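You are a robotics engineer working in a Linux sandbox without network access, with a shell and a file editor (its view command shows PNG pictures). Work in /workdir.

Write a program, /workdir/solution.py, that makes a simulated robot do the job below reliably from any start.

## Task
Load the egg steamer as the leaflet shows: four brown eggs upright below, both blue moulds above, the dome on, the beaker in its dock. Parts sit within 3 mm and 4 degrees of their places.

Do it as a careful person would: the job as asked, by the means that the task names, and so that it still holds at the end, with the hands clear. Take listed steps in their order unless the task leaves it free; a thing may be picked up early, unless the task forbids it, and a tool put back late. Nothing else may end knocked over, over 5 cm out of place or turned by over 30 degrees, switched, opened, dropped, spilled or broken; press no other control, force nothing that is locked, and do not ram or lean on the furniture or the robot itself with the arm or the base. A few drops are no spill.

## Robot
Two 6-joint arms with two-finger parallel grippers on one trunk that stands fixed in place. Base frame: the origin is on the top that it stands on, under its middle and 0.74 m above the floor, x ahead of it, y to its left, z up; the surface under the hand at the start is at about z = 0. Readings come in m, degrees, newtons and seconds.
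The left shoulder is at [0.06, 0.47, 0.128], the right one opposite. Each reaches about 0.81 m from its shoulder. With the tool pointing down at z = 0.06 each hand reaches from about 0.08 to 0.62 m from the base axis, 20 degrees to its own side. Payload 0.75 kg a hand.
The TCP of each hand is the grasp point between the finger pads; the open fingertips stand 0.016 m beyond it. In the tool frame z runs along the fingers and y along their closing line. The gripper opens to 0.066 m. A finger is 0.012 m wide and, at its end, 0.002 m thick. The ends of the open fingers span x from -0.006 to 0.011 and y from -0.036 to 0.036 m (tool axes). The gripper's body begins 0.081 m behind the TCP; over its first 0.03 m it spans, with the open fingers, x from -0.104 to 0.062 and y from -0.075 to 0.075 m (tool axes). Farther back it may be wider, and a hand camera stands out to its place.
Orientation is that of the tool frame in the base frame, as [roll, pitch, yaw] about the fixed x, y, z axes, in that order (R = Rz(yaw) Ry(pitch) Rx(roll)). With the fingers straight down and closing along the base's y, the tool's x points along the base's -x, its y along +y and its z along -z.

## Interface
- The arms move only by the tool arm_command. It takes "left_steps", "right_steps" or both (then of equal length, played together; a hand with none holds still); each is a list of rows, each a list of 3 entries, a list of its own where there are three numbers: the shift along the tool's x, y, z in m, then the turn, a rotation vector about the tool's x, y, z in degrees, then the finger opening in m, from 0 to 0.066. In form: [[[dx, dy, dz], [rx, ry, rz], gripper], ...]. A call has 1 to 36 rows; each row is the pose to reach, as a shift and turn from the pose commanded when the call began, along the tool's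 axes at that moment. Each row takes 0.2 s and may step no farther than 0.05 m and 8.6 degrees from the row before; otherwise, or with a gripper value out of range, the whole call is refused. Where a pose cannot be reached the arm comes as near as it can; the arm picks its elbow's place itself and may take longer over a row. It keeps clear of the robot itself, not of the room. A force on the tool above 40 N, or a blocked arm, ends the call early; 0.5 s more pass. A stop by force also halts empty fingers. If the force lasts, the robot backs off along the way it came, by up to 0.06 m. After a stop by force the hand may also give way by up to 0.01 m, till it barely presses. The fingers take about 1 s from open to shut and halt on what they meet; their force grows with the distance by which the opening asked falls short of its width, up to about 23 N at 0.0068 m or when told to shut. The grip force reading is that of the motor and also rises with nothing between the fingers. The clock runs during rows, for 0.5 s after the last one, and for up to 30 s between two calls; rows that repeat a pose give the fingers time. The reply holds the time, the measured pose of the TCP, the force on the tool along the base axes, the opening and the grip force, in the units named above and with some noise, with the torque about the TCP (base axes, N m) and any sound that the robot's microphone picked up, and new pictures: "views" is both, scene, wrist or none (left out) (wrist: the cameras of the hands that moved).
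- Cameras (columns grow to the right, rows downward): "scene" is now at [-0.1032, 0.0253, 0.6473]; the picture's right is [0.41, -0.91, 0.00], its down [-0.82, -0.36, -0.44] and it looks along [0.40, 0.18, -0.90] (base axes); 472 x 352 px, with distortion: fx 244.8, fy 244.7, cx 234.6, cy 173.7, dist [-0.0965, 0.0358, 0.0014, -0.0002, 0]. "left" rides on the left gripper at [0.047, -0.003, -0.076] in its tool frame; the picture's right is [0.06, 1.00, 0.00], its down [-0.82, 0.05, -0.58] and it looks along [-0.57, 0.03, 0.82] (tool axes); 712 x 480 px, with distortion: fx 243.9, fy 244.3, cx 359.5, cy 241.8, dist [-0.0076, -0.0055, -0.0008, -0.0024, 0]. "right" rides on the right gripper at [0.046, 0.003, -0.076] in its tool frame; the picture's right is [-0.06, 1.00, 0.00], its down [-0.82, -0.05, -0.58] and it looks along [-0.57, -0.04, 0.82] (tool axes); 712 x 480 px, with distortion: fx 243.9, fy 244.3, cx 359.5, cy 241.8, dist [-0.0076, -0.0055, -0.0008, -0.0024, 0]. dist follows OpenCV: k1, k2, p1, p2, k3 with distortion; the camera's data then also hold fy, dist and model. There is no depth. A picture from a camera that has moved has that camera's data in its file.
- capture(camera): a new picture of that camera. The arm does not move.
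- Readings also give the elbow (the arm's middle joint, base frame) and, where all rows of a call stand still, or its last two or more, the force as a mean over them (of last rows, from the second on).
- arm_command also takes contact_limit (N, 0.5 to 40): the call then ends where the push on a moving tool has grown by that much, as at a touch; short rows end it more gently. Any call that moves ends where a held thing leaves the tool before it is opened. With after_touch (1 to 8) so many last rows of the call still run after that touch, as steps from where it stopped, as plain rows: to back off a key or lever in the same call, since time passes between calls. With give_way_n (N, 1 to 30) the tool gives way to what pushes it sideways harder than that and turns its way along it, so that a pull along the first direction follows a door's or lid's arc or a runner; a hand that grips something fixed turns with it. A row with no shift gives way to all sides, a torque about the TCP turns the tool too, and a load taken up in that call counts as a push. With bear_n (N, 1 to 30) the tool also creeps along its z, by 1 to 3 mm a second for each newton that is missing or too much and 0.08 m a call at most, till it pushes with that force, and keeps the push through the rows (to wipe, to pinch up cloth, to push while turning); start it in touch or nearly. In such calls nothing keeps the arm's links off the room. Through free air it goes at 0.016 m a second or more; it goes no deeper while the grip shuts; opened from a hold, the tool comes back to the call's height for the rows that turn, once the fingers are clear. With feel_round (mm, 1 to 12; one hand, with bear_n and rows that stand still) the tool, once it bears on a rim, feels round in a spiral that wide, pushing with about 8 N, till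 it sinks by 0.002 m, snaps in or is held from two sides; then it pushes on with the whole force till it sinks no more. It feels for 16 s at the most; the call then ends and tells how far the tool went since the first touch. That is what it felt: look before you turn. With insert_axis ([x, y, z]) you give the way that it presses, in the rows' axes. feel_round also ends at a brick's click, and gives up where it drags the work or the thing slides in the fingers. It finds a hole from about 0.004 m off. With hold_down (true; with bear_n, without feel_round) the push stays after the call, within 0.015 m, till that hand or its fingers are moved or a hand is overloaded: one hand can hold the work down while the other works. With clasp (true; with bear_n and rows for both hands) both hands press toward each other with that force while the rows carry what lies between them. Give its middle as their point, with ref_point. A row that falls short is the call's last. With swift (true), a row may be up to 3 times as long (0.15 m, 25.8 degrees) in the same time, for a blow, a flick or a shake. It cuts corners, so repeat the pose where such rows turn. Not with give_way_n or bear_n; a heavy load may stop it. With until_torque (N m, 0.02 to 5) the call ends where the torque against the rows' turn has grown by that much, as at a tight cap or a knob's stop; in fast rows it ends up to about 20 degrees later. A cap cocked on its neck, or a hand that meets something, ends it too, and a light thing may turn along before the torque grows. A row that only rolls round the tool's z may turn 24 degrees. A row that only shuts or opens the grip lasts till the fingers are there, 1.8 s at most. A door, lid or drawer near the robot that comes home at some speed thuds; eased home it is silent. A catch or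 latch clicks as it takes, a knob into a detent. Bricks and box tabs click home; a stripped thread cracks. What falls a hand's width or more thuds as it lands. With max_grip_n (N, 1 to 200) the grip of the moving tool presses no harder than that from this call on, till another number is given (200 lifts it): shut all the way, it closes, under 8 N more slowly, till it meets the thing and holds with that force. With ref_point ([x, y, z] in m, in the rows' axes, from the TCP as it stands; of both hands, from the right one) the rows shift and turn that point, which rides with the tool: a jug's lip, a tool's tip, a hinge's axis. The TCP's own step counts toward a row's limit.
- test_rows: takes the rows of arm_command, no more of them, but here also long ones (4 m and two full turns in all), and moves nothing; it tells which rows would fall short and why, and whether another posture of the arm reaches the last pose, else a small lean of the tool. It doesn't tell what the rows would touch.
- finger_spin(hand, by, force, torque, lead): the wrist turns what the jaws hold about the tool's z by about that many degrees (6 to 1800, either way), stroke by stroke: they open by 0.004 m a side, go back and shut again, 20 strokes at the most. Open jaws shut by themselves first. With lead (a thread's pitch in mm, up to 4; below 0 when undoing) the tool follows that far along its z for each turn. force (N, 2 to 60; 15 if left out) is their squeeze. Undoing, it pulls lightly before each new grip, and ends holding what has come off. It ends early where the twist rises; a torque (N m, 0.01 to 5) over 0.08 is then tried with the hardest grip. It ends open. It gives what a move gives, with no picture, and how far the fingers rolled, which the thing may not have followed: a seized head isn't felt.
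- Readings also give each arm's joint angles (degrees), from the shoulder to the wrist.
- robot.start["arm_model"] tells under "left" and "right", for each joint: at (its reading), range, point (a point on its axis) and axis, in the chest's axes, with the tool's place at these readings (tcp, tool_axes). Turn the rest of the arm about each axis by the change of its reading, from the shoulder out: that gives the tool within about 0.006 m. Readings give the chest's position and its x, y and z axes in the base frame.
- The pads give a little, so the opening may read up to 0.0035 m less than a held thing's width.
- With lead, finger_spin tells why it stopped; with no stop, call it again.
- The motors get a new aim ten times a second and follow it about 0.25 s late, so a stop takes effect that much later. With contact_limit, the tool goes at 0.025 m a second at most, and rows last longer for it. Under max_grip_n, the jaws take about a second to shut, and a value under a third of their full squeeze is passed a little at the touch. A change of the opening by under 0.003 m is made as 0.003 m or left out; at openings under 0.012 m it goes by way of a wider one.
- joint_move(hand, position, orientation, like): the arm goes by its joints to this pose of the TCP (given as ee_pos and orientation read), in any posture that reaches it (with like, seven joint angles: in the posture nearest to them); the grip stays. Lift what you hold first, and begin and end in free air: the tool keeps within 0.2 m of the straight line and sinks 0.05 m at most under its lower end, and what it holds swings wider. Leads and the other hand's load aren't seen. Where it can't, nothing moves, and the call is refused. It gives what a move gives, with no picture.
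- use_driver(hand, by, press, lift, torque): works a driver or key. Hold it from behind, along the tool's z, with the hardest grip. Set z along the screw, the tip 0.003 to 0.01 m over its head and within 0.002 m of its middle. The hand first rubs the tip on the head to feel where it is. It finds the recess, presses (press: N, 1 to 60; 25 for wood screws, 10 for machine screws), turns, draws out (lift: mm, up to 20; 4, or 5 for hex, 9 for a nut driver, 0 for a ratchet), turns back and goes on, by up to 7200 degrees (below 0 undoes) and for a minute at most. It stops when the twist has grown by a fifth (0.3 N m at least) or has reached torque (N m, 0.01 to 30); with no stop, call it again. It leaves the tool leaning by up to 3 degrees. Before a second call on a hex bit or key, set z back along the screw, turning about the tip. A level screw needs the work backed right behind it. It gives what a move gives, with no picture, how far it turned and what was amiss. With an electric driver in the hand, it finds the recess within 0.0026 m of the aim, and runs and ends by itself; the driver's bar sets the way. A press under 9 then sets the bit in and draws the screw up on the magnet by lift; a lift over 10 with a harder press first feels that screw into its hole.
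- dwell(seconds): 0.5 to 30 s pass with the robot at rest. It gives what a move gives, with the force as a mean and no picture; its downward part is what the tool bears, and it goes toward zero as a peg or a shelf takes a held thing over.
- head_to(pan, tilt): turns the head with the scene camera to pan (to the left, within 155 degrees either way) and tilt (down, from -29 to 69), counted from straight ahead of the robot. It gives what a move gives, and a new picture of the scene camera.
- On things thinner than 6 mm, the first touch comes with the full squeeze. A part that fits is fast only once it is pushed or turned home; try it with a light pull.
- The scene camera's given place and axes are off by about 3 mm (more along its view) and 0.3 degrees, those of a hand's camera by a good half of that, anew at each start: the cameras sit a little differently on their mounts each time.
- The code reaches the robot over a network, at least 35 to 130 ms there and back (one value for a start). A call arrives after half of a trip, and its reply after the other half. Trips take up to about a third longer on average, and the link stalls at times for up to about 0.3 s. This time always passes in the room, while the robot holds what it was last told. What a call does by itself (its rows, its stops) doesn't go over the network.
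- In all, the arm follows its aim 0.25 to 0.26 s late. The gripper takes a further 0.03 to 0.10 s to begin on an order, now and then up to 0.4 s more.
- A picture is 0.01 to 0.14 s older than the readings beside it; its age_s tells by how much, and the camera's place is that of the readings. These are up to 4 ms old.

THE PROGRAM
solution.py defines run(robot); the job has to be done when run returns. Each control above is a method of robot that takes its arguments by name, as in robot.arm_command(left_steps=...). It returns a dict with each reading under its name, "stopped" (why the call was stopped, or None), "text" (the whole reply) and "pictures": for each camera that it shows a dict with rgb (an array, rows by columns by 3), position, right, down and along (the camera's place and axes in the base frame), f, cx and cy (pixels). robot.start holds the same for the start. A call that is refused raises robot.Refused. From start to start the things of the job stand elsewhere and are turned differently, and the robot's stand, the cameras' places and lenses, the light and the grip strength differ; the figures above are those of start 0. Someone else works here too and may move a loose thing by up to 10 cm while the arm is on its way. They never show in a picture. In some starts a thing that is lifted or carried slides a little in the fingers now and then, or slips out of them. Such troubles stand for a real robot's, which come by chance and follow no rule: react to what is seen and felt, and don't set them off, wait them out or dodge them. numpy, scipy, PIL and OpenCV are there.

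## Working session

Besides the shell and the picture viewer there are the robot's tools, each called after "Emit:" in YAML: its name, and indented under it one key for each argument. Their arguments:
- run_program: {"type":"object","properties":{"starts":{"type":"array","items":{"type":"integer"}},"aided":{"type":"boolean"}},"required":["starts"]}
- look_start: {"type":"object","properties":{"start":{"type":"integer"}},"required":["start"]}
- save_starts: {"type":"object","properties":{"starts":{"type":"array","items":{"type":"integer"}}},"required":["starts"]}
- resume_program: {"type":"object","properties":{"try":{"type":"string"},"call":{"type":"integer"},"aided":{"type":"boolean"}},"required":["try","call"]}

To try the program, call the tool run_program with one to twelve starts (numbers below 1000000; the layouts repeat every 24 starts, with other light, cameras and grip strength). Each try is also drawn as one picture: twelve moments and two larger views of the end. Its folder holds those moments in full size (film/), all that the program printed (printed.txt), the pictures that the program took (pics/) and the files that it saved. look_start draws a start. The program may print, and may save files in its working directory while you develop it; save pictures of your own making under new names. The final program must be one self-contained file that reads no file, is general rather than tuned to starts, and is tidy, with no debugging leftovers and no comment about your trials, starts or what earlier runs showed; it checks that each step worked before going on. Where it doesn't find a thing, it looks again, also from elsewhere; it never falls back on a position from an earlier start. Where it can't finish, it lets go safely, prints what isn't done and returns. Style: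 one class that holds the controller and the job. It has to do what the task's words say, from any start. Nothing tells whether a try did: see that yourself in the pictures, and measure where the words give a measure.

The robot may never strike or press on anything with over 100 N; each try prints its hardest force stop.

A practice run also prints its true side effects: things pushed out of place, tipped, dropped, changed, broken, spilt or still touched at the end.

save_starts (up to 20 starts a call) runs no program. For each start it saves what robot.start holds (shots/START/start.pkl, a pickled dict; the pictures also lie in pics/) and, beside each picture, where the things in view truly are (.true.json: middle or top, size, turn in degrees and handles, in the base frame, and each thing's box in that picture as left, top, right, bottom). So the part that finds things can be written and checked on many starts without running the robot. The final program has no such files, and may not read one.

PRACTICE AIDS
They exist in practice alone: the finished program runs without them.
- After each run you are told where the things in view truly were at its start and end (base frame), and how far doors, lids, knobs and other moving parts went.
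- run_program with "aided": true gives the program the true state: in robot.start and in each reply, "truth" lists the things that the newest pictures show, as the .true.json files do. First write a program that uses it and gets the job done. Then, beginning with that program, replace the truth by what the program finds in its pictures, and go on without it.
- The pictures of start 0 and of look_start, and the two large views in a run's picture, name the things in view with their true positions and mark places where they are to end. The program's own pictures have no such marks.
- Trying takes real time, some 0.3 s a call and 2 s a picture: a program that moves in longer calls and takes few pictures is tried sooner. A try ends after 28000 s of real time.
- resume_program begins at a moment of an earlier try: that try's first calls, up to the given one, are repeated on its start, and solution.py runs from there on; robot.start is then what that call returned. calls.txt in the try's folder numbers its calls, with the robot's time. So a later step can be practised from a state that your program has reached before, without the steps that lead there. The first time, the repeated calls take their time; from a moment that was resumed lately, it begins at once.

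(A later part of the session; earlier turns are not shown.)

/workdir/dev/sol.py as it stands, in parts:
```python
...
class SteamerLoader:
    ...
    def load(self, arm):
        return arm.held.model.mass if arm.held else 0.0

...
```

```bash
cd /workdir; cat dev/src/p3_vision.py; cat dev/devlog.py; cat tools/tr.sh; cat tools/ed.py
```

```text
# ---------------------------------------------------------------------------- vision

EDGE_WAYS = 8
NUDGE = 1e-5
NUDGES = pose_of(np.vstack([np.zeros(6), NUDGE * np.eye(6)]))


def camera_as_read(picture):
    axes = np.array([picture["right"], picture["down"], picture["along"]]).T
    return frame(picture["position"], Rotation.from_matrix(axes).as_matrix())


def view_of(picture):
    """A picture's lens and pixels. The maps made from it are added when they are first needed."""
    smooth = cv2.GaussianBlur(picture["rgb"].astype(np.float32), (0, 0), 0.6)
    grain = float(np.median(length(smooth[::4, 1::4] - smooth[::4, :-1:4][:, :smooth[:, 1::4].shape[1]])))
    return Record(focal=np.array([picture["f"], picture["fy"]]), centre=np.array([picture["cx"], picture["cy"]]),
                  distortion=picture["dist"], smooth=smooth, faintest=max(1.6, 1.5 * grain),
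                  masked=np.zeros(smooth.shape[:2], np.uint8), edge_map=None, colour_maps=None)


def project(view, points):
    """Pixels of points given in the camera's frame."""
    flat = points[..., :2] / np.maximum(points[..., 2:], 0.004)
    k1, k2, p1, p2, k3 = view.distortion
    bent = flat * np.minimum(1, 1.8 / (length(flat)[..., None] + 1e-9))
    x, y = bent[..., X], bent[..., Y]
    r2 = x * x + y * y
    gain = 1 + r2 * (k1 + r2 * (k2 + r2 * k3))
    skew = np.stack([2 * p1 * x * y + p2 * (r2 + 2 * x * x), p1 * (r2 + 2 * y * y) + 2 * p2 * x * y], -1)
    return (flat * gain[..., None] + skew) * view.focal + view.centre


def cells(view, pixels):
    rows, columns = view.masked.shape
    return (np.clip(pixels[..., 1] + 0.5, 0, rows - 1).astype(int),
            np.clip(pixels[..., 0] + 0.5, 0, columns - 1).astype(int))


def in_sight(view, pixels):
    inside = ((pixels > 3) & (pixels < np.array(view.masked.shape[::-1]) - 4)).all(-1)
    return inside & (view.masked[cells(view, pixels)] == 0)


def mask_bodies(view, bodies, border):
    """Leave out of the view what these convex bodies (points in the camera's frame) cover."""
    for points in bodies:
        if (points[:, Z] > 0.01).any():
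            hull = cv2.convexHull(np.clip(project(view, points), -5000, 5000).astype(np.int32))
            cv2.fillConvexPoly(view.masked, hull, 1)
            cv2.polylines(view.masked, [hull], True, 1, 2 * border)


def silhouette(points, eye):
    """Evenly spaced points round a convex body as the eye sees it, and the way the outline runs at each."""
    sight = unit(points.mean(0) - eye)
    across = unit(np.cross(sight, (0.6, 0.8, 0.01)))
    rays = points - eye
    flat = rays @ np.c_[across, np.cross(across, sight)] / np.maximum(rays @ sight, 0.004)[:, None]
    hull = cv2.convexHull(flat.astype(np.float32), returnPoints=False)[:, 0]
    corners, flat = points[np.r_[hull, hull[0]]], flat[np.r_[hull, hull[0]]]
    run = np.r_[0, np.cumsum(length(np.diff(flat, axis=0)))] * length(points.mean(0) - eye)
    marks = np.linspace(0, run[-1], max(40, int(run[-1] / (4 * MM))), endpoint=False)
    behind, here, ahead = (np.stack([np.interp((marks + step) % run[-1], run, axis) for axis in corners.T], -1)
                           for step in (-1.5 * MM, 0, 1.5 * MM))
    return here, unit(ahead - behind)


def unblocked(points, eye, blockers):
    """Blockers are (pose of this thing in their frame, their solids)."""
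    free = np.ones(len(points), bool)
    for into, solids in blockers:
        free &= ~hidden_by(solids, moved(into, points), moved(into, eye[None])[0], 0.8 * MM)
    return free


def visible_edges(view, model, pose, blockers):
    """Points on the edges that show of a thing at this pose in the camera's frame, their ways and tints."""
    eye = inverse(pose)[:3, 3]
    drawing = model.near if length(eye) / view.focal[0] < 1.7 * MM else model.far
    rims = drawing.rims
    facing = (unit(eye - rims[:, :3]) * rims[:, 3:6]).sum(1)
    rims = rims[(facing >= rims[:, 9]) & (facing <= rims[:, 10]) & (eye[Z] > rims[:, Z])]
    rims = rims[~hidden_by(model.solids, rims[:, :3], eye, -0.5 * MM)]
    rows = [np.c_[rims[:, :3], np.cross((0, 0, 1), rims[:, 3:6]), rims[:, 6:9]]]
    for points, tint in drawing.bodies:
        points, ways = silhouette(points, eye)
        rows.append(np.c_[points, ways, np.tile(tint, (len(points), 1))])
    rows = np.vstack(rows)
    rows = rows[in_sight(view, project(view, moved(pose, rows[:, :3])))]
    rows = rows[unblocked(rows[:, :3], eye, blockers)]
    return rows[:, :3], rows[:, 3:6], rows[:, 6:]


def edge_normals(view, pose, points, ways):
    """Pixels of edge points, their outward normals, and how a twist of the thing moves them along these."""
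    pixels = project(view, moved(pose @ NUDGES, points))
    along = unit(project(view, moved(pose, points + NUDGE * ways)) - pixels[0])
    normals = np.c_[-along[:, 1], along[:, 0]]
    return pixels[0], normals, ((pixels[1:] - pixels[0]) * normals).sum(-1).T / NUDGE


def edge_offsets(view, pixels, normals, tints, reach):
    """How far along each normal a fitting edge lies, in pixels, and whether there is one."""
    steps = np.arange(-reach - 1, reach + 1.01, 0.5)
    line = pixels[:, None] + steps[:, None] * normals[:, None]
    along = np.c_[-normals[:, 1], normals[:, 0]][:, None]
    lanes = [cv2.remap(view.smooth, (line + side * along).astype(np.float32), None, cv2.INTER_CUBIC,
                       borderMode=cv2.BORDER_REPLICATE) for side in (-1.5, 0, 1.5)]
    mean = sum(lanes) / 3
    change = mean[:, 2:] - mean[:, :-2]
    strength = length(change)
    slant = length(lanes[2] - lanes[0])[:, 1:-1] / 3
    fitting = ((change * tints[:, None]).sum(-1) >= -0.1 * strength) & (strength > view.faintest) & (slant < 0.45 * strength)
    before, here, after = strength[:, :-2], strength[:, 1:-1], strength[:, 2:]
    score = ((here >= after) & (here > before) & fitting[:, 1:-1]) * np.sqrt(here) * np.exp(-(steps[2:-2] / reach) ** 2)
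    best = np.arange(len(pixels)), score.argmax(1)
    peak = 0.25 * (before[best] - after[best]) / np.minimum(before[best] + after[best] - 2 * here[best], -1e-6)
    return steps[2:-2][best[1]] + np.clip(peak, -0.5, 0.5), score[best] > 0


def fit_edges(view, model, pose, guess, doubt, blockers, reaches=(3, 2, 1.5, 1.5)):
    """Draw a thing's pose in the camera's frame onto the picture's edges, held near the guess by its doubt.

    The picture's evidence comes back as: slopes @ (twist from the fitted pose) = pulls, with unit noise.
    """
    stiffness = np.linalg.inv(doubt)
    for reach in reaches:
        points, ways, tints = visible_edges(view, model, pose, blockers)
        if len(points) < 12:
            return None
        pixels, normals, slopes = edge_normals(view, pose, points, ways)
        offsets, found = edge_offsets(view, pixels, normals, tints, reach)
        astray = twist_of(inverse(guess) @ pose)
        trust = found * min(1, 30 / len(points)) / 0.25 ** 2
        step = np.zeros(6)
        for tolerance in np.array([0.8, 0.5, 0.3, 0.25]) * reach:
            weights = trust / (1 + ((offsets - slopes @ step) / tolerance) ** 2)
            step = np.linalg.solve(slopes.T * weights @ slopes + stiffness,
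                                   slopes.T * weights @ offsets - stiffness @ astray)
        pose = pose @ pose_of(step)
    misses = offsets - slopes @ step
    evidence = np.linalg.qr(np.sqrt(weights)[:, None] * np.c_[slopes, misses], mode="r")[:6]
    astray += step
    return Record(pose=pose, slopes=evidence[:, :6], pulls=evidence[:, 6], count=len(points),
                  match=float(np.mean(found * np.exp(-(misses / 0.7) ** 2))), strain=astray @ stiffness @ astray)


def fit_bias(view, model, pose):
    """Blur and small faults of a shape bias a fit by a share of a pixel, which matters most for its depth."""
    middle = frame((0, 0, model.height / 2))
    sight = inverse(pose @ middle)[:3, 3]
    blur = np.hypot(0.3 * length(sight) / view.focal[0], 0.2 * MM)
    bias = spread(blur / MM, np.hypot(blur / model.radius / DEG, 0.1))
    bias[:3, :3] += np.outer(sight, sight) * (1.6 * blur / model.radius) ** 2
    bias[3:5, 3:5] *= 3
    across = unit(np.cross(sight, (0, 0, 1)))
    bias[3:, 3:] += np.outer(across, across) * model.nod ** 2
    return seen_from(inverse(middle), bias)


def edge_map(view):
    """For each of a few ways that an edge can run, every pixel's distance from the nearest such edge."""
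    if view.edge_map is None:
        soft = cv2.GaussianBlur(view.smooth, (0, 0), 0.8)
        slopes = np.stack([cv2.Sobel(soft, -1, 1, 0), cv2.Sobel(soft, -1, 0, 1)])
        strongest = (slopes ** 2).sum(0).argmax(-1)
        dx, dy = np.take_along_axis(slopes, strongest[None, ..., None], -1)[..., 0]
        edges = cv2.Canny((4 * dx).astype(np.int16), (4 * dy).astype(np.int16), 18 * view.faintest, 32 * view.faintest,
                          L2gradient=True) > 0
        rows, columns = np.nonzero(edges & (view.masked == 0))
        ways = np.arctan2(dy[rows, columns], dx[rows, columns])
        view.edge_map = np.empty((EDGE_WAYS, *edges.shape), np.float32)
        for index in range(EDGE_WAYS):
            alike = abs(wrapped(ways - index * np.pi / EDGE_WAYS, np.pi)) < 20 * DEG
            blank = np.ones(edges.shape, np.uint8)
            blank[rows[alike], columns[alike]] = 0
            view.edge_map[index] = cv2.distanceTransform(blank, cv2.DIST_L2, 3)
    return view.edge_map


def likely_poses(view, model, guess, doubt, blockers, count=4):
    """A few poses within the doubt about the guess at which the thing's edges lie near the picture's."""
    points, ways, _ = visible_edges(view, model, guess, blockers)
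    if len(points) < 12:
        return []
    random = np.random.default_rng(0)
    chosen = random.permutation(len(points))[:110]
    points = points[chosen]
    normals = edge_normals(view, guess, points, ways[chosen])[1]
    layers = np.round(np.arctan2(normals[:, 1], normals[:, 0]) / np.pi * EDGE_WAYS).astype(int) % EDGE_WAYS
    root = np.linalg.cholesky(doubt).T

    def rate(draws, tolerance):
        pixels = project(view, moved(guess @ pose_of(draws @ root), points))
        near = 1 / (1 + (edge_map(view)[(layers, *cells(view, pixels))] / tolerance) ** 2)
        return np.where(in_sight(view, pixels), near, 0.3).mean(-1) - 0.003 * (draws ** 2).sum(-1), pixels

    def distinct_best(scores, pixels, number, apart):
        best = []
        while len(best) < number and scores.max() > -1:
            best.append(scores.argmax())
            scores = np.where(length(pixels[:, ::10] - pixels[best[-1], ::10]).mean(-1) < apart, -1, scores)
        return best

    draws = 1.2 * random.standard_normal((2000, 6))
    scores, pixels = rate(draws, 3.0)
    sway = max(length(pixels - pixels.mean(0)).mean(), 2.0)
    draws = draws[distinct_best(scores, pixels, 10, 3.0)]
    for size, tolerance in zip(np.geomspace(0.5, min(0.2, 1.5 / sway), 5), (3.0, 2.5, 2.0, 1.5, 1.2)):
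        trials = draws[:, None] + size * np.vstack([np.zeros(6), random.standard_normal((49, 6))])
        scores = rate(trials.reshape(-1, 6), tolerance)[0].reshape(len(draws), -1)
        draws = trials[np.arange(len(draws)), scores.argmax(1)]
    return list(guess @ pose_of(draws[distinct_best(*rate(draws, 1.2), count, 1.5)] @ root))


def best_fit(view, model, guess, doubt, blockers, wide):
    """The best fit from the guess itself and, in a wide search, from other likely poses."""
    starts = [guess] + (likely_poses(view, model, guess, doubt, blockers) if wide else [])
    fits = [fit_edges(view, model, start, guess, doubt, blockers) for start in starts]
    fits = [fit for fit in fits if fit]
    most = max((fit.count for fit in fits), default=0)
    return max(fits, key=lambda fit: fit.match * (fit.count / most) ** 0.3 - 0.003 * fit.strain, default=None)


def colour_maps(view, camera):
    """How well each pixel goes with each named colour. The table's own colour is the measure."""
    if view.colour_maps is None:
        logs = np.log(view.smooth + 8)
        tones = np.stack([logs[..., 0] - logs[..., 1], logs[..., 2] - logs[..., 1], logs[..., 1]], -1)
        pixels = project(view, moved(inverse(camera), grid(np.arange(0.03, 0.52, 0.01), np.arange(-0.3, 0.7, 0.01), [0])))
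        table = tones[cells(view, pixels[in_sight(view, pixels)])]
        if len(table) < 20:
            table = tones[::8, ::8].reshape(-1, 3)
        table = table[table[:, 1] - table[:, 0] >= np.median(table[:, 1] - table[:, 0])]
        tones -= np.median(table[table[:, 2] >= np.percentile(table[:, 2], 30)], 0)
        likeness = {name: 1 / (1 + (((tones - np.float32(mean)) / np.float32(width)) ** 2).sum(-1) / 8) ** 3
                    for name, (mean, width) in COLOURS.items()}
        view.colour_maps = {name: 1.2 * like / (like + (name != "table") * likeness["table"] + 0.2) for name, like in likeness.items()}
    return view.colour_maps


def colour_scores(view, camera, model, poses):
    """How well the colours go with the thing at each of these poses in the base frame; 1 at best."""
    maps = colour_maps(view, camera)
    total = 0
    for colour, points, weight in model.patches:
        pixels = project(view, moved(inverse(camera) @ poses, points))
        total = total + weight * np.where(in_sight(view, pixels), maps[colour][cells(view, pixels)], 0.2).mean(-1)
    return total / sum(weight for _, _, weight in model.patches if weight > 0)


def colour_candidates(view, camera, model, spots, count):
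    """Upright poses at a few of these spots (n x 3) where the colours suggest the thing, each in all quarter turns."""
    colour, points, _ = model.patches[0]
    pixels = project(view, moved(inverse(camera) @ frame(spots), points[::2]))
    promise = (colour_maps(view, camera)[colour][cells(view, pixels)] * in_sight(view, pixels)).mean(-1)
    spots = spots[promise > 0.5 * promise.max()]
    turns = np.arange(0, model.period, 12 * DEG) if model.period else [0.0]
    quarters = np.arange(0, model.period - DEG, np.pi / 2) if model.period else [0.0]
    candidates = []
    if len(spots):
        scores = np.stack([colour_scores(view, camera, model, frame(spots, about(Z, turn))) for turn in turns], -1)
        while len(candidates) < count * len(quarters) and scores.max() > 0.1:
            spot, turn = np.unravel_index(scores.argmax(), scores.shape)
            candidates += [frame(spots[spot], about(Z, turns[turn] + quarter)) for quarter in quarters]
            scores[length(spots - spots[spot]) < max(0.025, 0.4 * model.radius)] = 0
    return candidates




# ======================================================================= DEV LOGGING (not in the final program)
import pickle, traceback, time
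np.set_printoptions(precision=1, suppress=True, linewidth=200)
LOG, EVENTS = [], []
TRACE = None
U6 = np.repeat([MM, DEG], 3)


class Tap:
    def __init__(s, robot):
        s.robot, s.start, s.t, s.Refused = robot, robot.start, 0, robot.Refused
        s.keep('start', {}, robot.start)

    def keep(s, name, kw, r):
        s.t = r.get('t', s.t)
        LOG.append((name, kw, {**r, 'pictures': {c: {k: v for k, v in p.items() if k != 'rgb'} for c, p in r.get('pictures', {}).items()}}))

    def __getattr__(s, name):
        def call(**kw):
            r = getattr(s.robot, name)(**kw)
            s.keep(name, kw, r)
            return r
        return call


class Dev(SteamerLoader):
    fits = []

    def say(s, *a):
        print(f'[{len(LOG) - 1} t{s.robot.t:.0f}]', *a, file=TRACE, flush=True)

    def truth(s, thing):
        ts = LOG[-1][2].get('truth') or []
        word = {'base': 'steamer base', 'egg': 'brown egg', 'holder': 'egg holder'}.get(thing.kind, thing.kind)
        c = moved(s.place_of(thing), np.array([(0, 0, thing.model.height / 2)]))[0]
        ts = [t for t in ts if word in t['name']]
        if not ts:
            return ''
        t = min(ts, key=lambda t: length(t['centre'] - c))
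        return f"| true {np.array(t['centre']) * 1e3} tilt {t['tilt']} est-true {(c - t['centre']) * 1e3}"

    def fit(s, view, thing, *a, **k):
        f = super().fit(view, thing, *a, **k)
        s.fits.append(f)
        if f:
            f.joints = view.arm and view.joints
        return f

    def absorb(s, view, thing, fit):
        EVENTS.append(dict(ev='fit', call=len(LOG) - 1, arm=view.arm and view.arm.name, joints=view.arm and view.joints, kind=thing.kind, slot=thing.slot.start, held=bool(thing.holder),
                           load=s.load(view.arm) if view.arm else 0, fit=fit, seat=thing.seat, guess=s.relation(view, thing)[0], place=s.place_of(thing), errors=s.errors.copy(),
                           others=[(o.kind, s.place_of(o)) for o in s.things if o is not thing and not o.lost], camera=s.camera_pose(view), gap=view.arm and view.arm.gap))
        super().absorb(view, thing, fit)

    def measure(s, view, thing, *a, **k):
        s.fits = []
        guess = s.relation(view, thing)[0]
        r = super().measure(view, thing, *a, **k)
        fs = [f for f in s.fits if f]
        EVENTS.append(dict(ev='measure', call=len(LOG) - 1, arm=view.arm and view.arm.name, kind=thing.kind, result=r, guess=guess, fits=fs, gap=view.arm and view.arm.gap,
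                           others=[(o.kind, inverse(s.camera_pose(view)) @ s.place_of(o)) for o in s.things if o is not thing and not o.lost]))
        if fs and (view.arm or not r) or a and a[0] is not None:
            s.say('   see', view.arm.name[0] if view.arm else 'S', thing.kind + '*' * bool(thing.holder), r, *[f'n{f.count} m{f.match:.2f} s{f.strain:.0f}' for f in fs],
                  twist_of(inverse(guess) @ fs[-1].pose) / U6 if fs else '', s.truth(thing) if thing.kind != 'base' else '')
        return r

    def candidates(s, view, thing, *a, **k):
        s.cands = list(super().candidates(view, thing, *a, **k))
        return s.cands

    def search(s, view, thing, *a, **k):
        super().search(view, thing, *a, **k)
        s.say('search', view.arm.name[0] if view.arm else 'S', thing.kind, not thing.lost, thing.pose[:3, 3] * 1e3, round(heading(thing.pose) / DEG), [round(float(x), 2) for x in sorted((x[0] for x in s.cands), reverse=True)[:3]])

    def misfit(s, thing, seat):
        r = super().misfit(thing, seat)
        d = twist_of(inverse(seat) @ s.place_of(thing) @ spin(-heading(inverse(seat) @ s.place_of(thing))))
        if r[0] < 0.03: s.say('MISFIT', thing.kind + '*' * bool(thing.holder), r / [MM, MM, DEG, DEG], d[:5] / U6[:5], s.truth(thing))
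        return r

    def touch_down(s, arm, goal):
        r = super().touch_down(arm, goal)
        s.say('TOUCH', round(r / MM, 1))
        return r

    def attempt(s, action, *a):
        def traced(*a):
            try:
                action(*a)
            except Exception as e:
                s.say('TROUBLE', e)
                raise
        return super().attempt(traced, *a)

    def choose(s, task):
        t = time.process_time()
        w = super().choose(task)
        s.say('CHOOSE', task.kind, w.arm.name, round(w.effort, 2), 'cpu', round(time.process_time() - t, 1))
        return w

    def follow(s, arm, path, *a, **k):
        before = arm.joints, arm.aim, arm.lag.copy()
        try:
            super().follow(arm, path, *a, **k)
        finally:
            T = s.tool_pose(arm)
            EVENTS.append(dict(ev='move', call=len(LOG) - 1, arm=arm.name, before=before, joints=arm.joints, aim=arm.aim, goal=path[-1], got=T, load=s.load(arm), a=a, k=k,
                               want=s.readings_for(arm, path[-1])))
            s.say('  move', arm.name[0], path[-1][:3, 3] * 1e3, 'miss', (T[:3, 3] - path[-1][:3, 3]) * 1e3, twist_of(T @ inverse(path[-1]))[3:] / DEG, 'F', LOG[-1][2].get(arm.name + '_force'))

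    def set_fingers(s, arm, *a, **k):
        super().set_fingers(arm, *a, **k)
        s.say('  fingers', a, 'gap', arm.gap, LOG[-1][2][arm.name + '_finger_force'])

    def approach(s, way):
        arm, thing = way.arm, way.thing
        grasp = super().approach(way)
        T = thing.pose @ grasp
        s.say('TAKE', arm.name, thing.kind, thing.pose[:3, 3] * 1e3, 'joints', joints_for(arm.links, T) / DEG, 'lean', round(180 - lean(T) / DEG))
        return grasp

    def put_in(s, arm, task, index, placing):
        s.say('PUT', arm.name, arm.held.kind, index.seat, index.drop, 'effort', round(placing.effort, 2), 'joints', joints_for(arm.links, placing.tool) / DEG)
        return super().put_in(arm, task, index, placing)

    def set_down(s, arm, spots):
        s.say('SETDOWN', arm.name, arm.held.kind, len(spots))
        return super().set_down(arm, spots)


def run(robot):
    global TRACE
    TRACE = open('trace.txt', 'w')
    job = Dev(Tap(robot))
    t0 = time.process_time()
    try:
        job.run()
    except Exception:
        print(traceback.format_exc())
    for arm in job.arms:
        job.say(arm.name, 'errors', np.round(job.errors[arm.slot][:6] / DEG, 2).tolist(), np.round(job.errors[arm.slot][6:12] / DEG, 2).tolist(), job.errors[arm.slot][12:18] / U6, np.round(arm.lag / DEG, 2).tolist())
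    print('cpu', time.process_time() - t0, 'calls', len(LOG), 'pictures', sum(n == 'capture' for n, _, _ in LOG))
    pickle.dump((LOG, EVENTS), open('log.pkl', 'wb'))
#!/bin/sh
# tr.sh RUN [from [to]] : compact trace; env ALL=1 shows all
f=$(ls -d /workdir/runs/$1*)/trace.txt
awk -v a=${2:-0} -v b=${3:-99999} -v all=${ALL:-0} '{n=substr($1,2)+0} n>=a&&n<=b { if(all==2 || (all==1 && !/  move/) || /TAKE|PUT|TOUCH|MISFIT|TROUBLE|SETDOWN|False|fingers \(0,/ ) print }' $f | sed 's/  */ /g; s/\[ /[/g; s/ \]/]/g' | cut -c1-${C:-170}
def sub(f,a,b,n=1):
    f={'1':'p1_geometry','2':'p2_shapes','3':'p3_vision','4':'p4_job','5':'p5_job'}.get(str(f),f)
    f=f if '/' in f else f'/workdir/dev/src/{f}.py'
    s=open(f).read(); assert s.count(a)>=1,(f,a); assert n==0 or s.count(a)==1,('many',f,a); open(f,'w').write(s.replace(a,b))
DEV='/workdir/dev/devlog.py'
```

```bash
cd /workdir; sed -n 310,345p dev/src/p4_job.py; tools/tr.sh 020_start6 | head -70
```

```text
        spacing = 0.005 if thing.model.radius < 0.05 else 0.01
        spots = grid(np.arange(-0.04, 0.68, spacing), np.arange(-0.36, 0.78, spacing), [0])
        if thing.kind == "leaflet":
            spots = spots[(spots[:, X] > 0.4) & (spots[:, Y] > -0.1)]
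        doubt = spread(5, 6 if thing.model.period else 0.3, 0.5, 0.3)
        for pose in colour_candidates(view, camera, thing.model, spots[self.vacant(spots, thing)], 3):
            fit = best_fit(view, thing.model, inverse(camera) @ pose, doubt, self.blockers(thing, pose, camera[:3, 3]), True)
            if fit and fit.count >= 20 and self.vacant((camera @ fit.pose)[None, :3, 3], thing):
                pose = camera @ fit.pose
                score = fit.match * colour_scores(view, camera, thing.model, pose)
                yield score, frame(self.footing(thing, pose[:3, 3]), about(Z, heading(pose)))
        for task in self.steps_left()[:1]:
            for pose in self.free_seats(task, thing).values() if task.kind == thing.kind and not self.base.lost else ():
                doubt = seen_from(frame((0, 0, -thing.model.height / 2)), spread(3, 3, 3, 4))
                fit = best_fit(view, thing.model, inverse(camera) @ pose, doubt, self.blockers(thing, pose, camera[:3, 3]), True)
                if fit and fit.count >= 20:
                    yield fit.match * colour_scores(view, camera, thing.model, camera @ fit.pose), camera @ fit.pose

    def search(self, view, thing):
        """Look for a thing all over the table.

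        Less is asked of a find near its last place, as parts may cover it, and more where a close look has missed it.
        """
        def credit(spot):
            return ((1.4 if length((spot - thing.pose[:3, 3])[:2]) < 0.12 else 1)
                    * 0.75 ** sum(length(spot - missed) < 0.01 for missed in thing.misses))

        finds = [(score * credit(pose[:3, 3]), pose) for score, pose in self.candidates(view, thing)]
        score, pose = max(finds, key=lambda find: find[0], default=(0, None))
        if score > SOUGHT[thing.kind][1]:
            thing.pose, thing.fresh = pose, True
            self.assume(thing, pose, self.slack_of(thing) / 2)
            for rider in self.riders(thing):
                self.assume(rider, pose @ rider.on_base, spread(5, 6, 1, 0.5))

    def review(self, view):
[13 t47] TROUBLE the left arm was stopped: stopped in row 4 (left hand): the arm was blocked (upper arm on something outside); the commanded pose is now the measured one
[17 t52] TROUBLE the left arm was stopped: stopped in row 4 (left hand): the arm was blocked (upper arm on something outside); the commanded pose is now the measured one
[21 t56] TROUBLE the left arm was stopped: stopped in row 4 (left hand): the arm was blocked (upper arm on something outside); the commanded pose is now the measured one
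[23 t58] TROUBLE the left arm was stopped: stopped in row 2 (left hand): the arm was blocked (upper arm on something outside); the commanded pose is now the measured one
[28 t68] TAKE left pan [190.5 331.5 0.] joints [-35.5 -9.2 143. 0. 46.3 47.6] lean 0
[30 t72] fingers (0, 200) gap 0.0021 33.2
[32 t73] PUT left pan 0 0.015 effort 1.73 joints [-40.3 23.4 88.2 1. 67.1 48.8]
[44 t104] TOUCH 0.8
[45 t104] MISFIT pan* [2.8 4.6 5.5 0.1] [-0.6 3.7 4.6 5.5 0.2] | true [358. 175. 56.] tilt 4 est-true [1.3 4. -1.1]
[49 t123] see l base False n56 m0.32 s2 n42 m0.25 s1 [2.2 -4.1 -0. 0.1 -0.1 -9.] 
[49 t123] see l pan* False n53 m0.27 s2 n80 m0.40 s13 [2.8 0.3 3.9 3.4 6.2 -10.] | true [354. 185. 66.] tilt 7 est-true [0.3 -1.6 4.2]
[49 t123] TROUBLE the pan isn't in the fingers as it was
[52 t128] see S base False n272 m0.29 s21 [32.1 0.4 22.4 -0. 0.3 -14.6] 
[52 t128] see S rack False n189 m0.10 s14 [19.3 -31. -33. 0.1 -0.9 -0.3] | true [434. 379. 25.] tilt 0 est-true [-30.5 -26.9 0.]
[52 t128] see S mould False n36 m0.26 s5 [-24.3 -6.7 65.1 -0.4 -4.7 0.1] | true [178. 221. 15.] tilt 0 est-true [42.6 -68.2 0.]
[52 t128] see S beaker False n64 m0.35 s24 [-18. -8.2 34.5 -5.7 -22.6 -3.] | true [212. 73. 30.] tilt 0 est-true [27.3 0.6 -0.]
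[52 t128] search S base False [356.5 178.4 -0.] -179 [0.1, 0.07, 0.06]
[54 t139] search S base False [356.5 178.4 -0.] -179 [0.1, 0.1, 0.09]
[56 t145] see l pan False n92 m0.07 s1 [0.5 -0.4 -1. -0. 0.2 -0.2] | true [354. 185. 63.] tilt 9 est-true [48.2 18.5 -53.5]
[56 t145] search l base False [356.5 178.4 -0.] -179 [0.05, 0.03, 0.02]
[56 t145] search l pan False [402.5 203.3 0.] 167 [0.17, 0.1, 0.08]
[58 t150] search l base False [356.5 178.4 -0.] -179 [0.16, 0.12, 0.08]
[58 t150] search l pan False [403.1 202.6 0.] 167 [0.16, 0.16, 0.13]
[59 t155] TROUBLE the left arm was stopped: stopped in row 8 (left hand): the arm was blocked (upper arm on something outside); the commanded pose is now the measured one
[61 t158] search l base False [356.5 178.4 -0.] -179 [0.08, 0.06, 0.04]
[61 t158] search l pan False [403.1 202.6 0.] 167 [0.06, 0.04, 0.04]
[64 t166] search r base False [356.5 178.4 -0.] -179 [0.07, 0.07, 0.07]
[64 t166] search r pan False [403.3 202.4 0.] 167 [0.09, 0.09, 0.07]
[66 t172] search r base False [356.5 178.4 -0.] -179 [0.08, 0.07, 0.06]
[66 t172] search r pan False [402.5 201.7 -0.] 167 [0.05, 0.04, 0.03]
[68 t180] search r base False [356.5 178.4 -0.] -179 [0.15, 0.12, 0.11]
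[68 t180] search r pan False [402.5 201.7 -0.] 167 [0.14, 0.12, 0.11]
[70 t186] search r base False [356.5 178.4 -0.] -179 [0.09, 0.07, 0.06]
[70 t186] search r pan False [402. 201.7 -0.] 167 [0.07, 0.07, 0.06]
[71 t192] TROUBLE no pan is found
[72 t192] search S pan False [401.9 201.6 -0.] 167 [0.18, 0.14, 0.13]
[75 t202] see l pan False n117 m0.36 s19 n116 m0.43 s13 [-5.7 -0.2 19.8 -4.4 -5.9 9.4] | true [354. 185. 63.] tilt 9 est-true [6.3 9.1 -9.7]
[75 t202] TROUBLE the pan isn't where it was
[76 t202] search S pan False [360.4 193.3 43.9] 63 [0.14, 0.12, 0.1]
[78 t210] search S pan False [360.4 193.3 43.9] 63 [0.25, 0.15, 0.13]
[80 t215] search l pan False [360.4 193.3 43.9] 63 [0.16, 0.11, 0.11]
[82 t219] search l pan False [360.4 193.3 43.9] 63 [0.17, 0.09, 0.06]
[84 t223] see l base False n119 m0.22 s1 [-0.7 0.7 0.6 -0.1 -0.2 -0.] 
[84 t223] search l base False [345.6 190.5 0.] 56 [0.11, 0.1, 0.07]
[84 t223] search l pan False [360.4 193.3 43.9] 63 [0.13, 0.13, 0.12]
[85 t227] TROUBLE the left arm was stopped: stopped in row 8 (left hand): the arm was blocked (upper arm on something outside); the commanded pose is now the measured one
[87 t231] search l base False [345.6 190.4 0.] 56 [0.06, 0.05, 0.02]
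[87 t231] search l pan False [360.4 193.3 43.9] 63 [0.06, 0.04, 0.04]
[90 t239] search r base False [345.5 190.4 0.] 56 [0.08, 0.07, 0.06]
[90 t239] search r pan False [360.4 193.3 43.9] 63 [0.07, 0.06, 0.05]
[92 t244] search r base False [345.5 190.4 0.] 56 [0.13, 0.1, 0.07]
[92 t244] search r pan False [360.4 193.3 43.9] 63 [0.07, 0.05, 0.03]
[94 t251] search r base False [345.5 190.4 0.] 56 [0.12, 0.11, 0.11]
[94 t251] search r pan False [360.4 193.3 43.9] 63 [0.15, 0.12, 0.1]
[96 t257] search r base False [345.5 190.4 0.] 56 [0.07, 0.07, 0.07]
[96 t257] search r pan False [360.4 193.3 43.9] 63 [0.07, 0.07, 0.06]
[97 t264] TROUBLE no pan is found
[100 t272] see l pan False n102 m0.31 s10 n104 m0.53 s12 [-5. 1.4 17.3 9.6 5.8 11.5] | true [354. 185. 63.] tilt 9 est-true [5.6 8.5 -10.2]
[100 t272] TROUBLE the pan isn't where it was
[101 t272] search S pan False [359.8 192.8 43.3] 153 [0.27, 0.18, 0.15]
[105 t286] MISFIT pan [21.2 17.4 4.8 76.8] [-6. -20.2 17.4 2.1 4.3] | true [354. 185. 63.] tilt 9 est-true [5.8 -9.9 -7.8]
[109 t295] TROUBLE the pan has moved
[115 t308] TROUBLE the pan has moved
[120 t320] see l pan False n132 m0.28 s15 n111 m0.48 s9 [2.9 -4.4 4.2 -0.4 13.9 0.3] | true [354. 185. 63.] tilt 9 est-true [8.3 -3.6 9.5]
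[120 t320] TROUBLE the pan isn't where it was
```

```bash
cd /workdir; ALL=2 C=200 tools/tr.sh 020_start6 0 50 | grep -v search | cut -c1-190
```

```text
[1 t1] move r [279.9 -48.5 270.] miss [0.5 0.7 -2.8] [-0.4 0.3 0.] F [1.0, 2.8, -1.0]
[2 t6] move r [250. -470. 270.] miss [-0. -0.1 -0.9] [-0.2 -0.1 -0.1] F [3.6, 0.7, 2.0]
[3 t9] move l [250. 470. 270.] miss [0.3 -0.8 -0.2] [-0.1 -0. 0.2] F [4.0, -0.2, 3.0]
[4 t9] CHOOSE pan left 2.89 cpu 0.0
[5 t26] move l [355.7 177.2 100.6] miss [-1.6 0. -0.6] [0.1 -0.1 -0.5] F [0.1, -1.7, 2.8]
[6 t26] see l base True n371 m0.72 s2 [2.8 3.2 1.3 1.9 0.3 -4.7] 
[7 t31] move l [353.7 176.6 100.6] miss [-0.6 -0.5 -1.9] [0.2 0.4 0.2] F [5.0, -6.4, -0.4]
[8 t31] see l base True n426 m0.81 s2 [0.8 -0.2 -0.1 -0.4 0.5 -0.] 
[9 t39] move l [353.6 175.7 100.6] miss [0.1 0. -0.2] [0.1 0.3 -0.1] F [6.9, -5.5, 0.3]
[10 t39] see l base True n415 m0.80 s1 [0.9 0.9 0.3 0.3 -0.3 0.1] 
[11 t45] move l [184.4 322.6 71.5] miss [-0.4 -0.6 -0.5] [0. 0.1 0.2] F [0.6, -0.4, 2.8]
[12 t45] see l pan True n132 m0.70 s2 [0.2 -0.9 2.3 -0.5 -0. -0.8] | true [192. 330. 10.] tilt 0 est-true [-3.7 1. -0.5]
[13 t47] move l [133.5 324.9 66.5] miss [10.4 1.2 0.3] [0.3 0.6 1.] F [-0.7, 1.1, 0.6]
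[13 t47] TROUBLE the left arm was stopped: stopped in row 4 (left hand): the arm was blocked (upper arm on something outside); the commanded pose is now the measured one
[14 t47] CHOOSE pan left 1.9 cpu 0.0
[15 t50] move l [185.2 324.2 71.5] miss [1.8 -0.4 0.4] [0.2 -0.3 -0.2] F [-3.2, 2.7, 0.3]
[16 t50] see l pan True n141 m0.68 s1 [0.2 -0.1 0.3 -0.2 -0.3 -0.] | true [192. 330. 10.] tilt 0 est-true [-2.2 1.2 -0.5]
[17 t52] move l [135.1 324.2 66.5] miss [14.6 1. 3.6] [-0.1 0.4 0.7] F [-1.6, 0.8, -0.9]
[17 t52] TROUBLE the left arm was stopped: stopped in row 4 (left hand): the arm was blocked (upper arm on something outside); the commanded pose is now the measured one
[18 t52] CHOOSE pan left 2.09 cpu 0.0
[19 t54] move l [185.1 324.1 71.5] miss [0.8 -0.9 -0.4] [-0. -0.5 -0.1] F [-2.1, 3.6, 0.4]
[20 t54] see l pan True n132 m0.73 s1 [0.4 0.1 0.2 -0.3 -0.2 -0.1] | true [192. 330. 10.] tilt 0 est-true [-2.4 1.2 -0.5]
[21 t56] move l [135. 324.1 66.5] miss [13. -0. 3.3] [0.2 0.3 1.] F [-0.1, 1.8, -1.1]
[21 t56] TROUBLE the left arm was stopped: stopped in row 4 (left hand): the arm was blocked (upper arm on something outside); the commanded pose is now the measured one
[22 t56] CHOOSE pan left 2.34 cpu 0.0
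[23 t58] move l [134.9 324.1 71.5] miss [10. 4.6 -3.1] [1.4 1. 3.7] F [1.1, 0.1, -1.8]
[23 t58] TROUBLE the left arm was stopped: stopped in row 2 (left hand): the arm was blocked (upper arm on something outside); the commanded pose is now the measured one
[24 t58] CHOOSE pan left 2.43 cpu 0.0
[25 t63] move l [197.5 270.5 71.5] miss [1.3 -1.4 0.7] [-0.3 -0.6 -0.7] F [-2.4, 3.8, -0.1]
[26 t63] see l pan True n142 m0.69 s4 [0.7 1.2 0.1 -0.2 -0.4 -0.] | true [192. 330. 10.] tilt 0 est-true [-2.4 1.3 -0.5]
[27 t68] move l [244.3 338.3 66.5] miss [-0.3 -1. 0.8] [0.3 -0. -0.1] F [0.7, -0.2, 3.4]
[28 t68] see l pan True n142 m0.72 s6 [-1.4 -0.6 0.7 0.5 0. 0.1] | true [192. 330. 10.] tilt 0 est-true [-1.5 1.5 -0.5]
[28 t68] TAKE left pan [190.5 331.5 0.] joints [-35.5 -9.2 143. 0. 46.3 47.6] lean 0
[29 t70] move l [245.2 338.1 26.5] miss [0.1 -0.9 -0.6] [-0.1 0.1 0.] F [0.3, 0.3, 2.7]
[30 t72] fingers (0, 200) gap 0.0021 33.2
[31 t73] move l [245.3 336.9 55.8] miss [-0.5 -0.3 -0.6] [-0.1 0.1 -0.2] F [1.4, -0.9, -4.9]
[32 t73] see l pan* True n65 m0.77 s8 [0.4 0.2 -1.3 2.1 0. -0.1] | true [192. 330. 39.] tilt 0 est-true [-2.4 3.3 -0.8]
[32 t73] PUT left pan 0 0.015 effort 1.73 joints [-40.3 23.4 88.2 1. 67.1 48.8]
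[33 t76] move l [250.8 176.5 107.1] miss [0.4 -0.7 -0.3] [-0.1 0. -0.1] F [-2.6, 5.8, -2.0]
[34 t76] see l base True n253 m0.65 s2 [0.1 0.9 -1.1 0.2 0.1 -0.1] 
[35 t80] move l [411.1 176.2 92.1] miss [0.1 0.1 0.3] [-0.2 -0.1 0.3] F [1.1, -1.3, 2.8]
[36 t80] see l base True n40 m0.69 s14 n40 m0.69 s16 [0.3 -2.6 -4. -0.5 -0. 0.5] 
[36 t80] see l pan* True n68 m0.79 s4 [-1.1 0.3 -0.6 -0.1 -0.1 -0.1] | true [356. 174. 75.] tilt 2 est-true [0.6 3.3 2.3]
[39 t99] move l [304.6 178. 80.1] miss [-0.1 -1.7 3.2] [-0.3 -0.3 0.1] F [2.8, -4.2, -1.5]
[40 t100] move l [304.6 178. 80.1] miss [-1.1 0.2 -0.3] [0.1 0.1 -0.] F [0.3, -0.7, 1.0]
[41 t101] move l [304.6 178. 80.1] miss [-0.8 0.3 -0.5] [0.1 0.1 -0.] F [-2.0, 2.0, -2.5]
[42 t102] move l [304.6 178. 74.1] miss [-0.2 -0.2 1.1] [-0.1 0. 0.1] F [-0.1, 0.6, 4.0]
[43 t103] move l [304.6 178. 69.7] miss [-0.7 -0.6 1.6] [-0.1 0.1 0.1] F [-1.8, 0.4, 4.4]
[44 t104] move l [304.6 178. 67.6] miss [-1. -0.3 0.8] [-0. 0.1 0.] F [-2.2, -0.8, 5.0]
[44 t104] TOUCH 0.8
[45 t104] see l base True n55 m0.73 s10 [0.5 -2.1 2.9 0.6 -0.4 -0.2] 
[45 t104] see l pan* True n69 m0.57 s9 n55 m0.79 s6 [-0.6 1.2 6.7 5.9 0. 0.] | true [358. 175. 56.] tilt 4 est-true [1.3 4. -1.1]
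[45 t104] MISFIT pan* [2.8 4.6 5.5 0.1] [-0.6 3.7 4.6 5.5 0.2] | true [358. 175. 56.] tilt 4 est-true [1.3 4. -1.1]
[48 t123] move l [409.9 178.5 88.1] miss [-2.5 0.5 -1.1] [0.9 0.1 -3.5] F [-7.6, 7.8, -2.3]
[49 t123] see l base False n56 m0.32 s2 n42 m0.25 s1 [2.2 -4.1 -0. 0.1 -0.1 -9.] 
[49 t123] see l pan* False n53 m0.27 s2 n80 m0.40 s13 [2.8 0.3 3.9 3.4 6.2 -10.] | true [354. 185. 66.] tilt 7 est-true [0.3 -1.6 4.2]
[49 t123] TROUBLE the pan isn't in the fingers as it was
[50 t126] fingers (0.0188,) gap 0.0189 0.0
```

View /workdir/runs/020_start6/film.png

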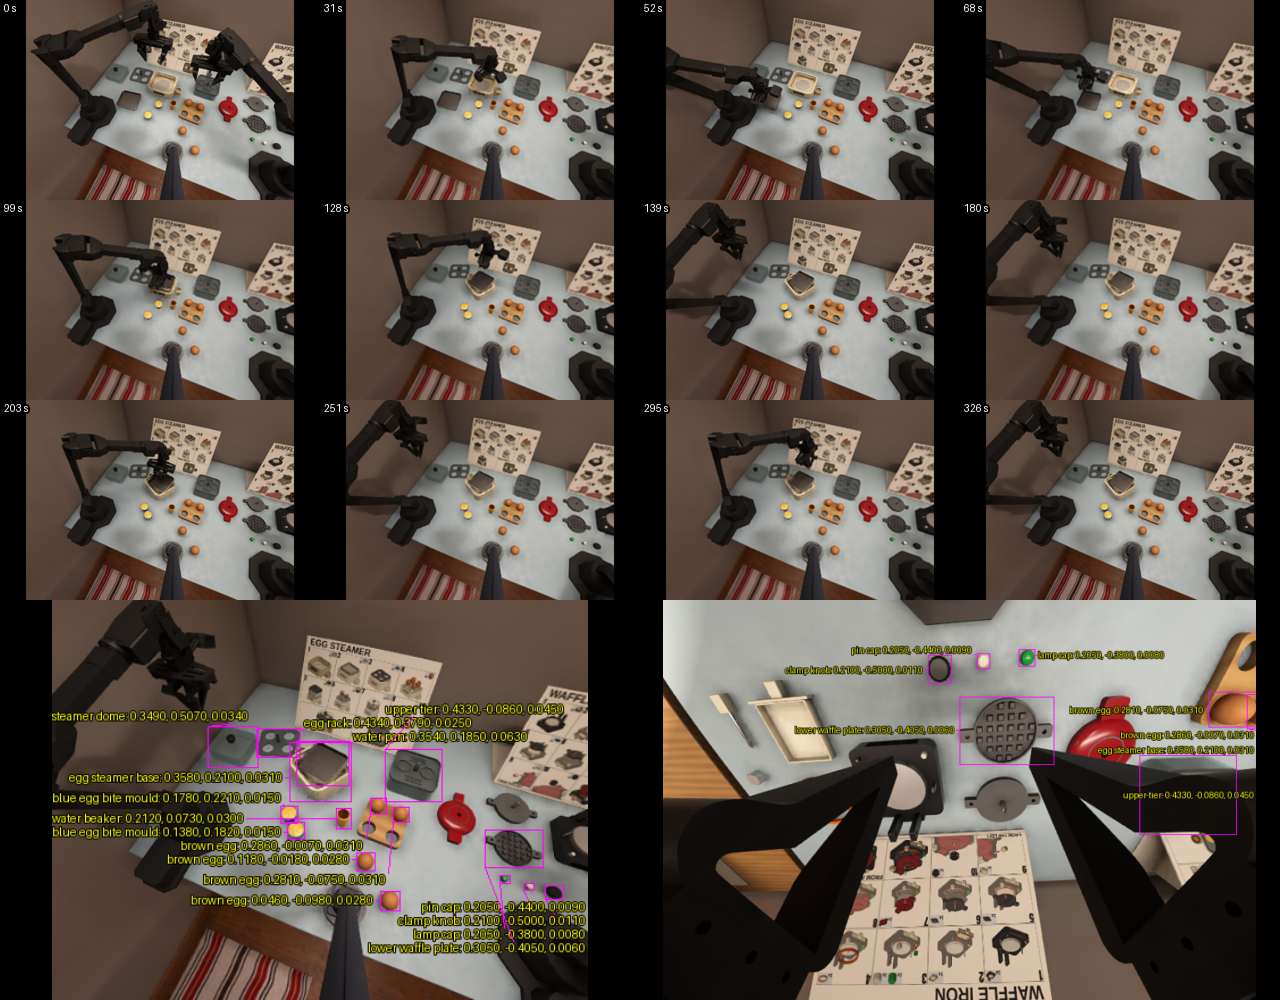

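```bash
cd /workdir; C=150 tools/tr.sh 020_start8 | sed -n 1,200p | grep -n -E "TROUBLE|TAKE|False" | head -40; cat runs/020_start8/printed.txt | head -20
```

```text
1:[4 t6] search S base False [9000. 9000. 0.] 0 [0.25, 0.16, 0.14]
2:[15 t46] TAKE left pan [221.9 438.1 0.] joints [-29.4 -16.4 149.9 0. 46.5 -32.5] lean 0
7:[32 t76] see l base False n359 m0.35 s18 [0.5 2.5 -0.8 0.9 -0. 0.4] 
9:[37 t88] TAKE left rack [419.7 440.9 0.] joints [-4.7 10. 113.5 0. 56.5 9.8] lean 0
23:[86 t144] TAKE left egg [140.2 61.5 0.] joints [-78.9 19.8 100.5 0. 59.7 -4.9] lean 0
29:[104 t171] TROUBLE the egg doesn't sit well
30:[109 t181] TAKE left egg [322. 287.3 37.9] joints [-32. -1.2 121.9 -4.7 57.4 33.4] lean 4
33:[114 t190] TROUBLE the left arm was stopped: stopped in row 8 (left hand): the held thing left the tool; the commanded pose is now the measured one
34:[116 t192] see S egg False n40 m0.00 s0 [-0. -0. 0. 0. 0. -0.] | true [191. 160. 22.] tilt 102 est-true [37.3 29.5 6.]
35:[116 t192] search S egg False [313.5 196.2 95.2] 71 [0.43, 0.1, 0.0]
36:[118 t198] search S egg False [313.5 196.2 95.2] 71 [0.39, 0.07, 0.0]
37:[120 t202] search l egg False [313.5 196.2 95.2] 71 [0.08, 0.02, 0.0]
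38:[122 t206] search l egg False [313.5 196.2 95.2] 71 [0.05, 0.0, 0.0]
39:[124 t209] search l egg False [313.5 196.2 95.2] 71 [0.18, 0.17, 0.14]
40:[126 t214] search l egg False [313.5 196.2 95.2] 71 [0.23, 0.22]
41:[128 t219] search l egg False [313.5 196.2 95.2] 71 [0.0, 0.0]
42:[131 t225] search r egg False [313.5 196.2 95.2] 71 [0.11, 0.05]
43:[133 t228] search r egg False [313.5 196.2 95.2] 71 [0.2, 0.15]
44:[135 t233] search r egg False [313.5 196.2 95.2] 71 []
45:[137 t237] search r egg False [313.5 196.2 95.2] 71 []
46:[142 t249] TAKE left egg [57.8 119.6 -0.] joints [-90.3 9.3 116.5 0. 54.1 -31.3] lean 0
52:[161 t277] search S egg False [313.5 196.2 95.2] 71 [0.4, 0.0, -0.0]
53:[163 t282] search S egg False [313.5 196.2 95.2] 71 [0.38, 0.0, 0.0]
54:[165 t287] search l egg False [313.5 196.2 95.2] 71 [0.05, 0.0, 0.0]
55:[167 t290] search l egg False [313.5 196.2 95.2] 71 [0.0, -0.03]
56:[169 t294] search l egg False [313.5 196.2 95.2] 71 [0.23, 0.18, 0.0]
57:[171 t299] search l egg False [313.5 196.2 95.2] 71 [0.21, 0.2, 0.12]
58:[173 t303] search l egg False [313.5 196.2 95.2] 71 [0.0, 0.0]
59:[176 t310] search r egg False [313.5 196.2 95.2] 71 [0.09]
60:[178 t313] search r egg False [313.5 196.2 95.2] 71 [0.25, 0.24, 0.21]
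61:[180 t318] search r egg False [313.5 196.2 95.2] 71 []
62:[182 t322] search r egg False [313.5 196.2 95.2] 71 []
63:[187 t333] TAKE left egg [297.1 77. 3.] joints [-58.9 26.7 88.6 0. 64.8 1.1] lean 0
69:[206 t358] search S egg False [313.5 196.3 95.2] 71 [0.41, 0.07, -0.0]
70:[208 t363] search S egg False [313.5 196.3 95.2] 71 [0.4, 0.07, -0.0]
71:[210 t368] search l egg False [313.5 196.3 95.2] 71 [0.05, 0.01, 0.0]
72:[212 t370] search l egg False [313.5 196.2 95.2] 71 [0.05, 0.0, -0.03]
73:[214 t374] search l egg False [313.5 196.3 95.2] 71 [0.19, 0.18, 0.0]
74:[216 t379] search l egg False [313.5 196.3 95.2] 71 [0.25, 0.24, 0.23]
75:[218 t383] search l egg False [313.5 196.3 95.2] 71 [0.0]
Trouble: the egg doesn't sit well
Trouble: the left arm was stopped: stopped in row 8 (left hand): the held thing left the tool; the commanded pose is now the measured one
Trouble: the egg isn't where it was
Trouble: the egg isn't where it was
Trouble: the egg isn't where it was
Trouble: the egg isn't where it was
Trouble: the egg isn't where it was
Trouble: the egg isn't where it was
Trouble: the egg isn't where it was
Trouble: the egg has moved
Trouble: the egg isn't where it was
Trouble: the egg isn't where it was
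Trouble: no egg is found
Trouble: no egg is found
Not done: egg, tier, mould, dome, beaker.
cpu 161.401541263 calls 404 pictures 176
```

```bash
cd /workdir; ALL=2 C=170 tools/tr.sh 020_start8 109 116 | grep -v search; python3 - <<'E'
import pickle,numpy as np
LOG,EV=pickle.load(open('runs/020_start8/log.pkl','rb'))
last={}
for i,(n,kw,r) in enumerate(LOG):
    ts=r.get('truth') or []
    eg=[t for t in ts if 'brown egg' in t['name'] or 'beaker' in t['name']]
    for t in eg:
        c=np.round(np.array(t['centre'])*1e3)
        key=tuple(c//12)
        if not any(np.linalg.norm(c-l)<8 for l in last.values()):
            last[len(last)]=c; print(i,n,t['name'],c,t['tilt'], {k:v for k,v in t.items() if k not in('name','centre','tilt','box')} if t['tilt']>60 else '')
print(LOG[114][2]['text'][:600])
print(len(LOG[114][1]['left_steps']))
E
```

```text
[109 t181] see l base True n144 m0.62 s1 [-0. 0.3 -0.5 0.3 0. -0.1] 
[109 t181] see l rack True n138 m0.58 s1 [0. -0.2 -0.2 0.1 0.1 -0.1] | true [350. 253. 75.] tilt 0 est-true [0.6 1.2 0.4]
[109 t181] see l egg True n40 m0.91 s2 [1.1 -0.3 -1. -0.1 -2. 0.1] | true [322. 289. 66.] tilt 4 est-true [0.2 0.4 -0.2]
[109 t181] TAKE left egg [322. 287.3 37.9] joints [-32. -1.2 121.9 -4.7 57.4 33.4] lean 4
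[110 t183] move l [322.3 290.2 76.8] miss [0.6 0.6 -0.9] [0.1 0. -0.] F [0.7, -0.5, 2.4]
[111 t185] fingers (0, 13) gap 0.0418 13.6
[112 t186] move l [322.2 290.7 104.8] miss [-0.5 0.2 0.1] [0.1 0.2 -0.3] F [-0.1, 0.2, -4.1]
[113 t186] see l base True n106 m0.56 s3 [0.1 0.6 0.4 0.3 0.3 -0.] 
[113 t186] see l rack True n75 m0.72 s5 [-0.1 0.5 -0.7 0.1 0.1 0.2] | true [350. 254. 75.] tilt 0 est-true [0.5 0.2 0.2]
[113 t186] see l egg* True n25 m0.77 s0 [-0. -0.5 0.2 -1.1 -0.1 -0.1] | true [322. 289. 96.] tilt 4 est-true [0.2 0.3 0.3]
[113 t186] PUT left egg 3 0.0 effort 0.76 joints [-34.3 0.2 120.5 -0.4 59.5 -1.6]
[114 t190] move l [321.5 189.9 113.] miss [-8.5 6.9 19.2] [-0.2 -0.2 -1.9] F [0.1, 0.0, 0.8]
[114 t190] TROUBLE the left arm was stopped: stopped in row 8 (left hand): the held thing left the tool; the commanded pose is now the measured one
[115 t192] fingers (0.0235,) gap 0.0235 0.0
[116 t192] see S egg False n40 m0.00 s0 [-0. -0. 0. 0. 0. -0.] | true [191. 160. 22.] tilt 102 est-true [37.3 29.5 6.]
0 start brown egg [228. 190.  28.] 0 
0 start brown egg [299.  79.  31.] 0 
0 start brown egg [ 60. 123.  28.] 0 
0 start brown egg [138.  64.  28.] 0 
0 start water beaker [123. 184.  30.] 0 
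89 arm_command brown egg [139.  65.  58.] 2 
91 arm_command brown egg [322. 190. 133.] 4 
93 arm_command brown egg [323. 289.  89.] 4 
95 arm_command brown egg [322. 290.  76.] 4 
97 arm_command brown egg [322. 289.  66.] 4 
114 arm_command brown egg [213. 178.  26.] 32 
114 arm_command brown egg [253. 231.  22.] 75 {'size': [0.043, 0.043, 0.056], 'yaw': 94.0, 'foot_top_z': [-0.009, 0.052]}
115 arm_command brown egg [194. 163.  22.] 96 {'size': [0.043, 0.043, 0.056], 'yaw': 133.0, 'foot_top_z': [-0.011, 0.054]}
145 arm_command brown egg [ 59. 123.  57.] 0 
147 arm_command brown egg [322. 189. 105.] 0 
190 arm_command brown egg [299.  79.  60.] 0 
192 arm_command brown egg [378. 219. 105.] 1 
194 arm_command brown egg [378. 218.  89.] 1 
196 arm_command brown egg [379. 219.  77.] 1 
198 arm_command brown egg [379. 218.  66.] 1 
234 arm_command water beaker [ 68. 151.  30.] 0 
235 capture water beaker [ 52. 141.  30.] 1 
t: 190.3
left_ee_pos: [0.3135, 0.1937, 0.1333]
left_orientation: [178.6, 1.7, 142.6]
left_force: [0.1, 0.0, 0.8]
left_torque: [0.04, -0.09, 0.02]
left_finger_gap: 0.0095
left_finger_force: 0.1
left_joint angles: [48.4, 4.7, 0.0, 102.7, -1.8, 71.3, 11.6]
left_elbow: [0.116, 0.407, 0.422]
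right_ee_pos: [0.247, -0.4703, 0.27]
right_orientation: [179.9, -0.1, 179.9]
right_force: [-0.3, 0.0, 1.2]
right_torque: [0.04, 0.0, -0.01]
right_finger_gap: 0.066
right_finger_force: 0.0
right_joint angles: [-0.2, -31.7, 0.0, 111.1, 0.1, 100.8, -0.1]
right_elbow: [-0.047, -0.4701, 0.414]
left joints allow a tu
10
```

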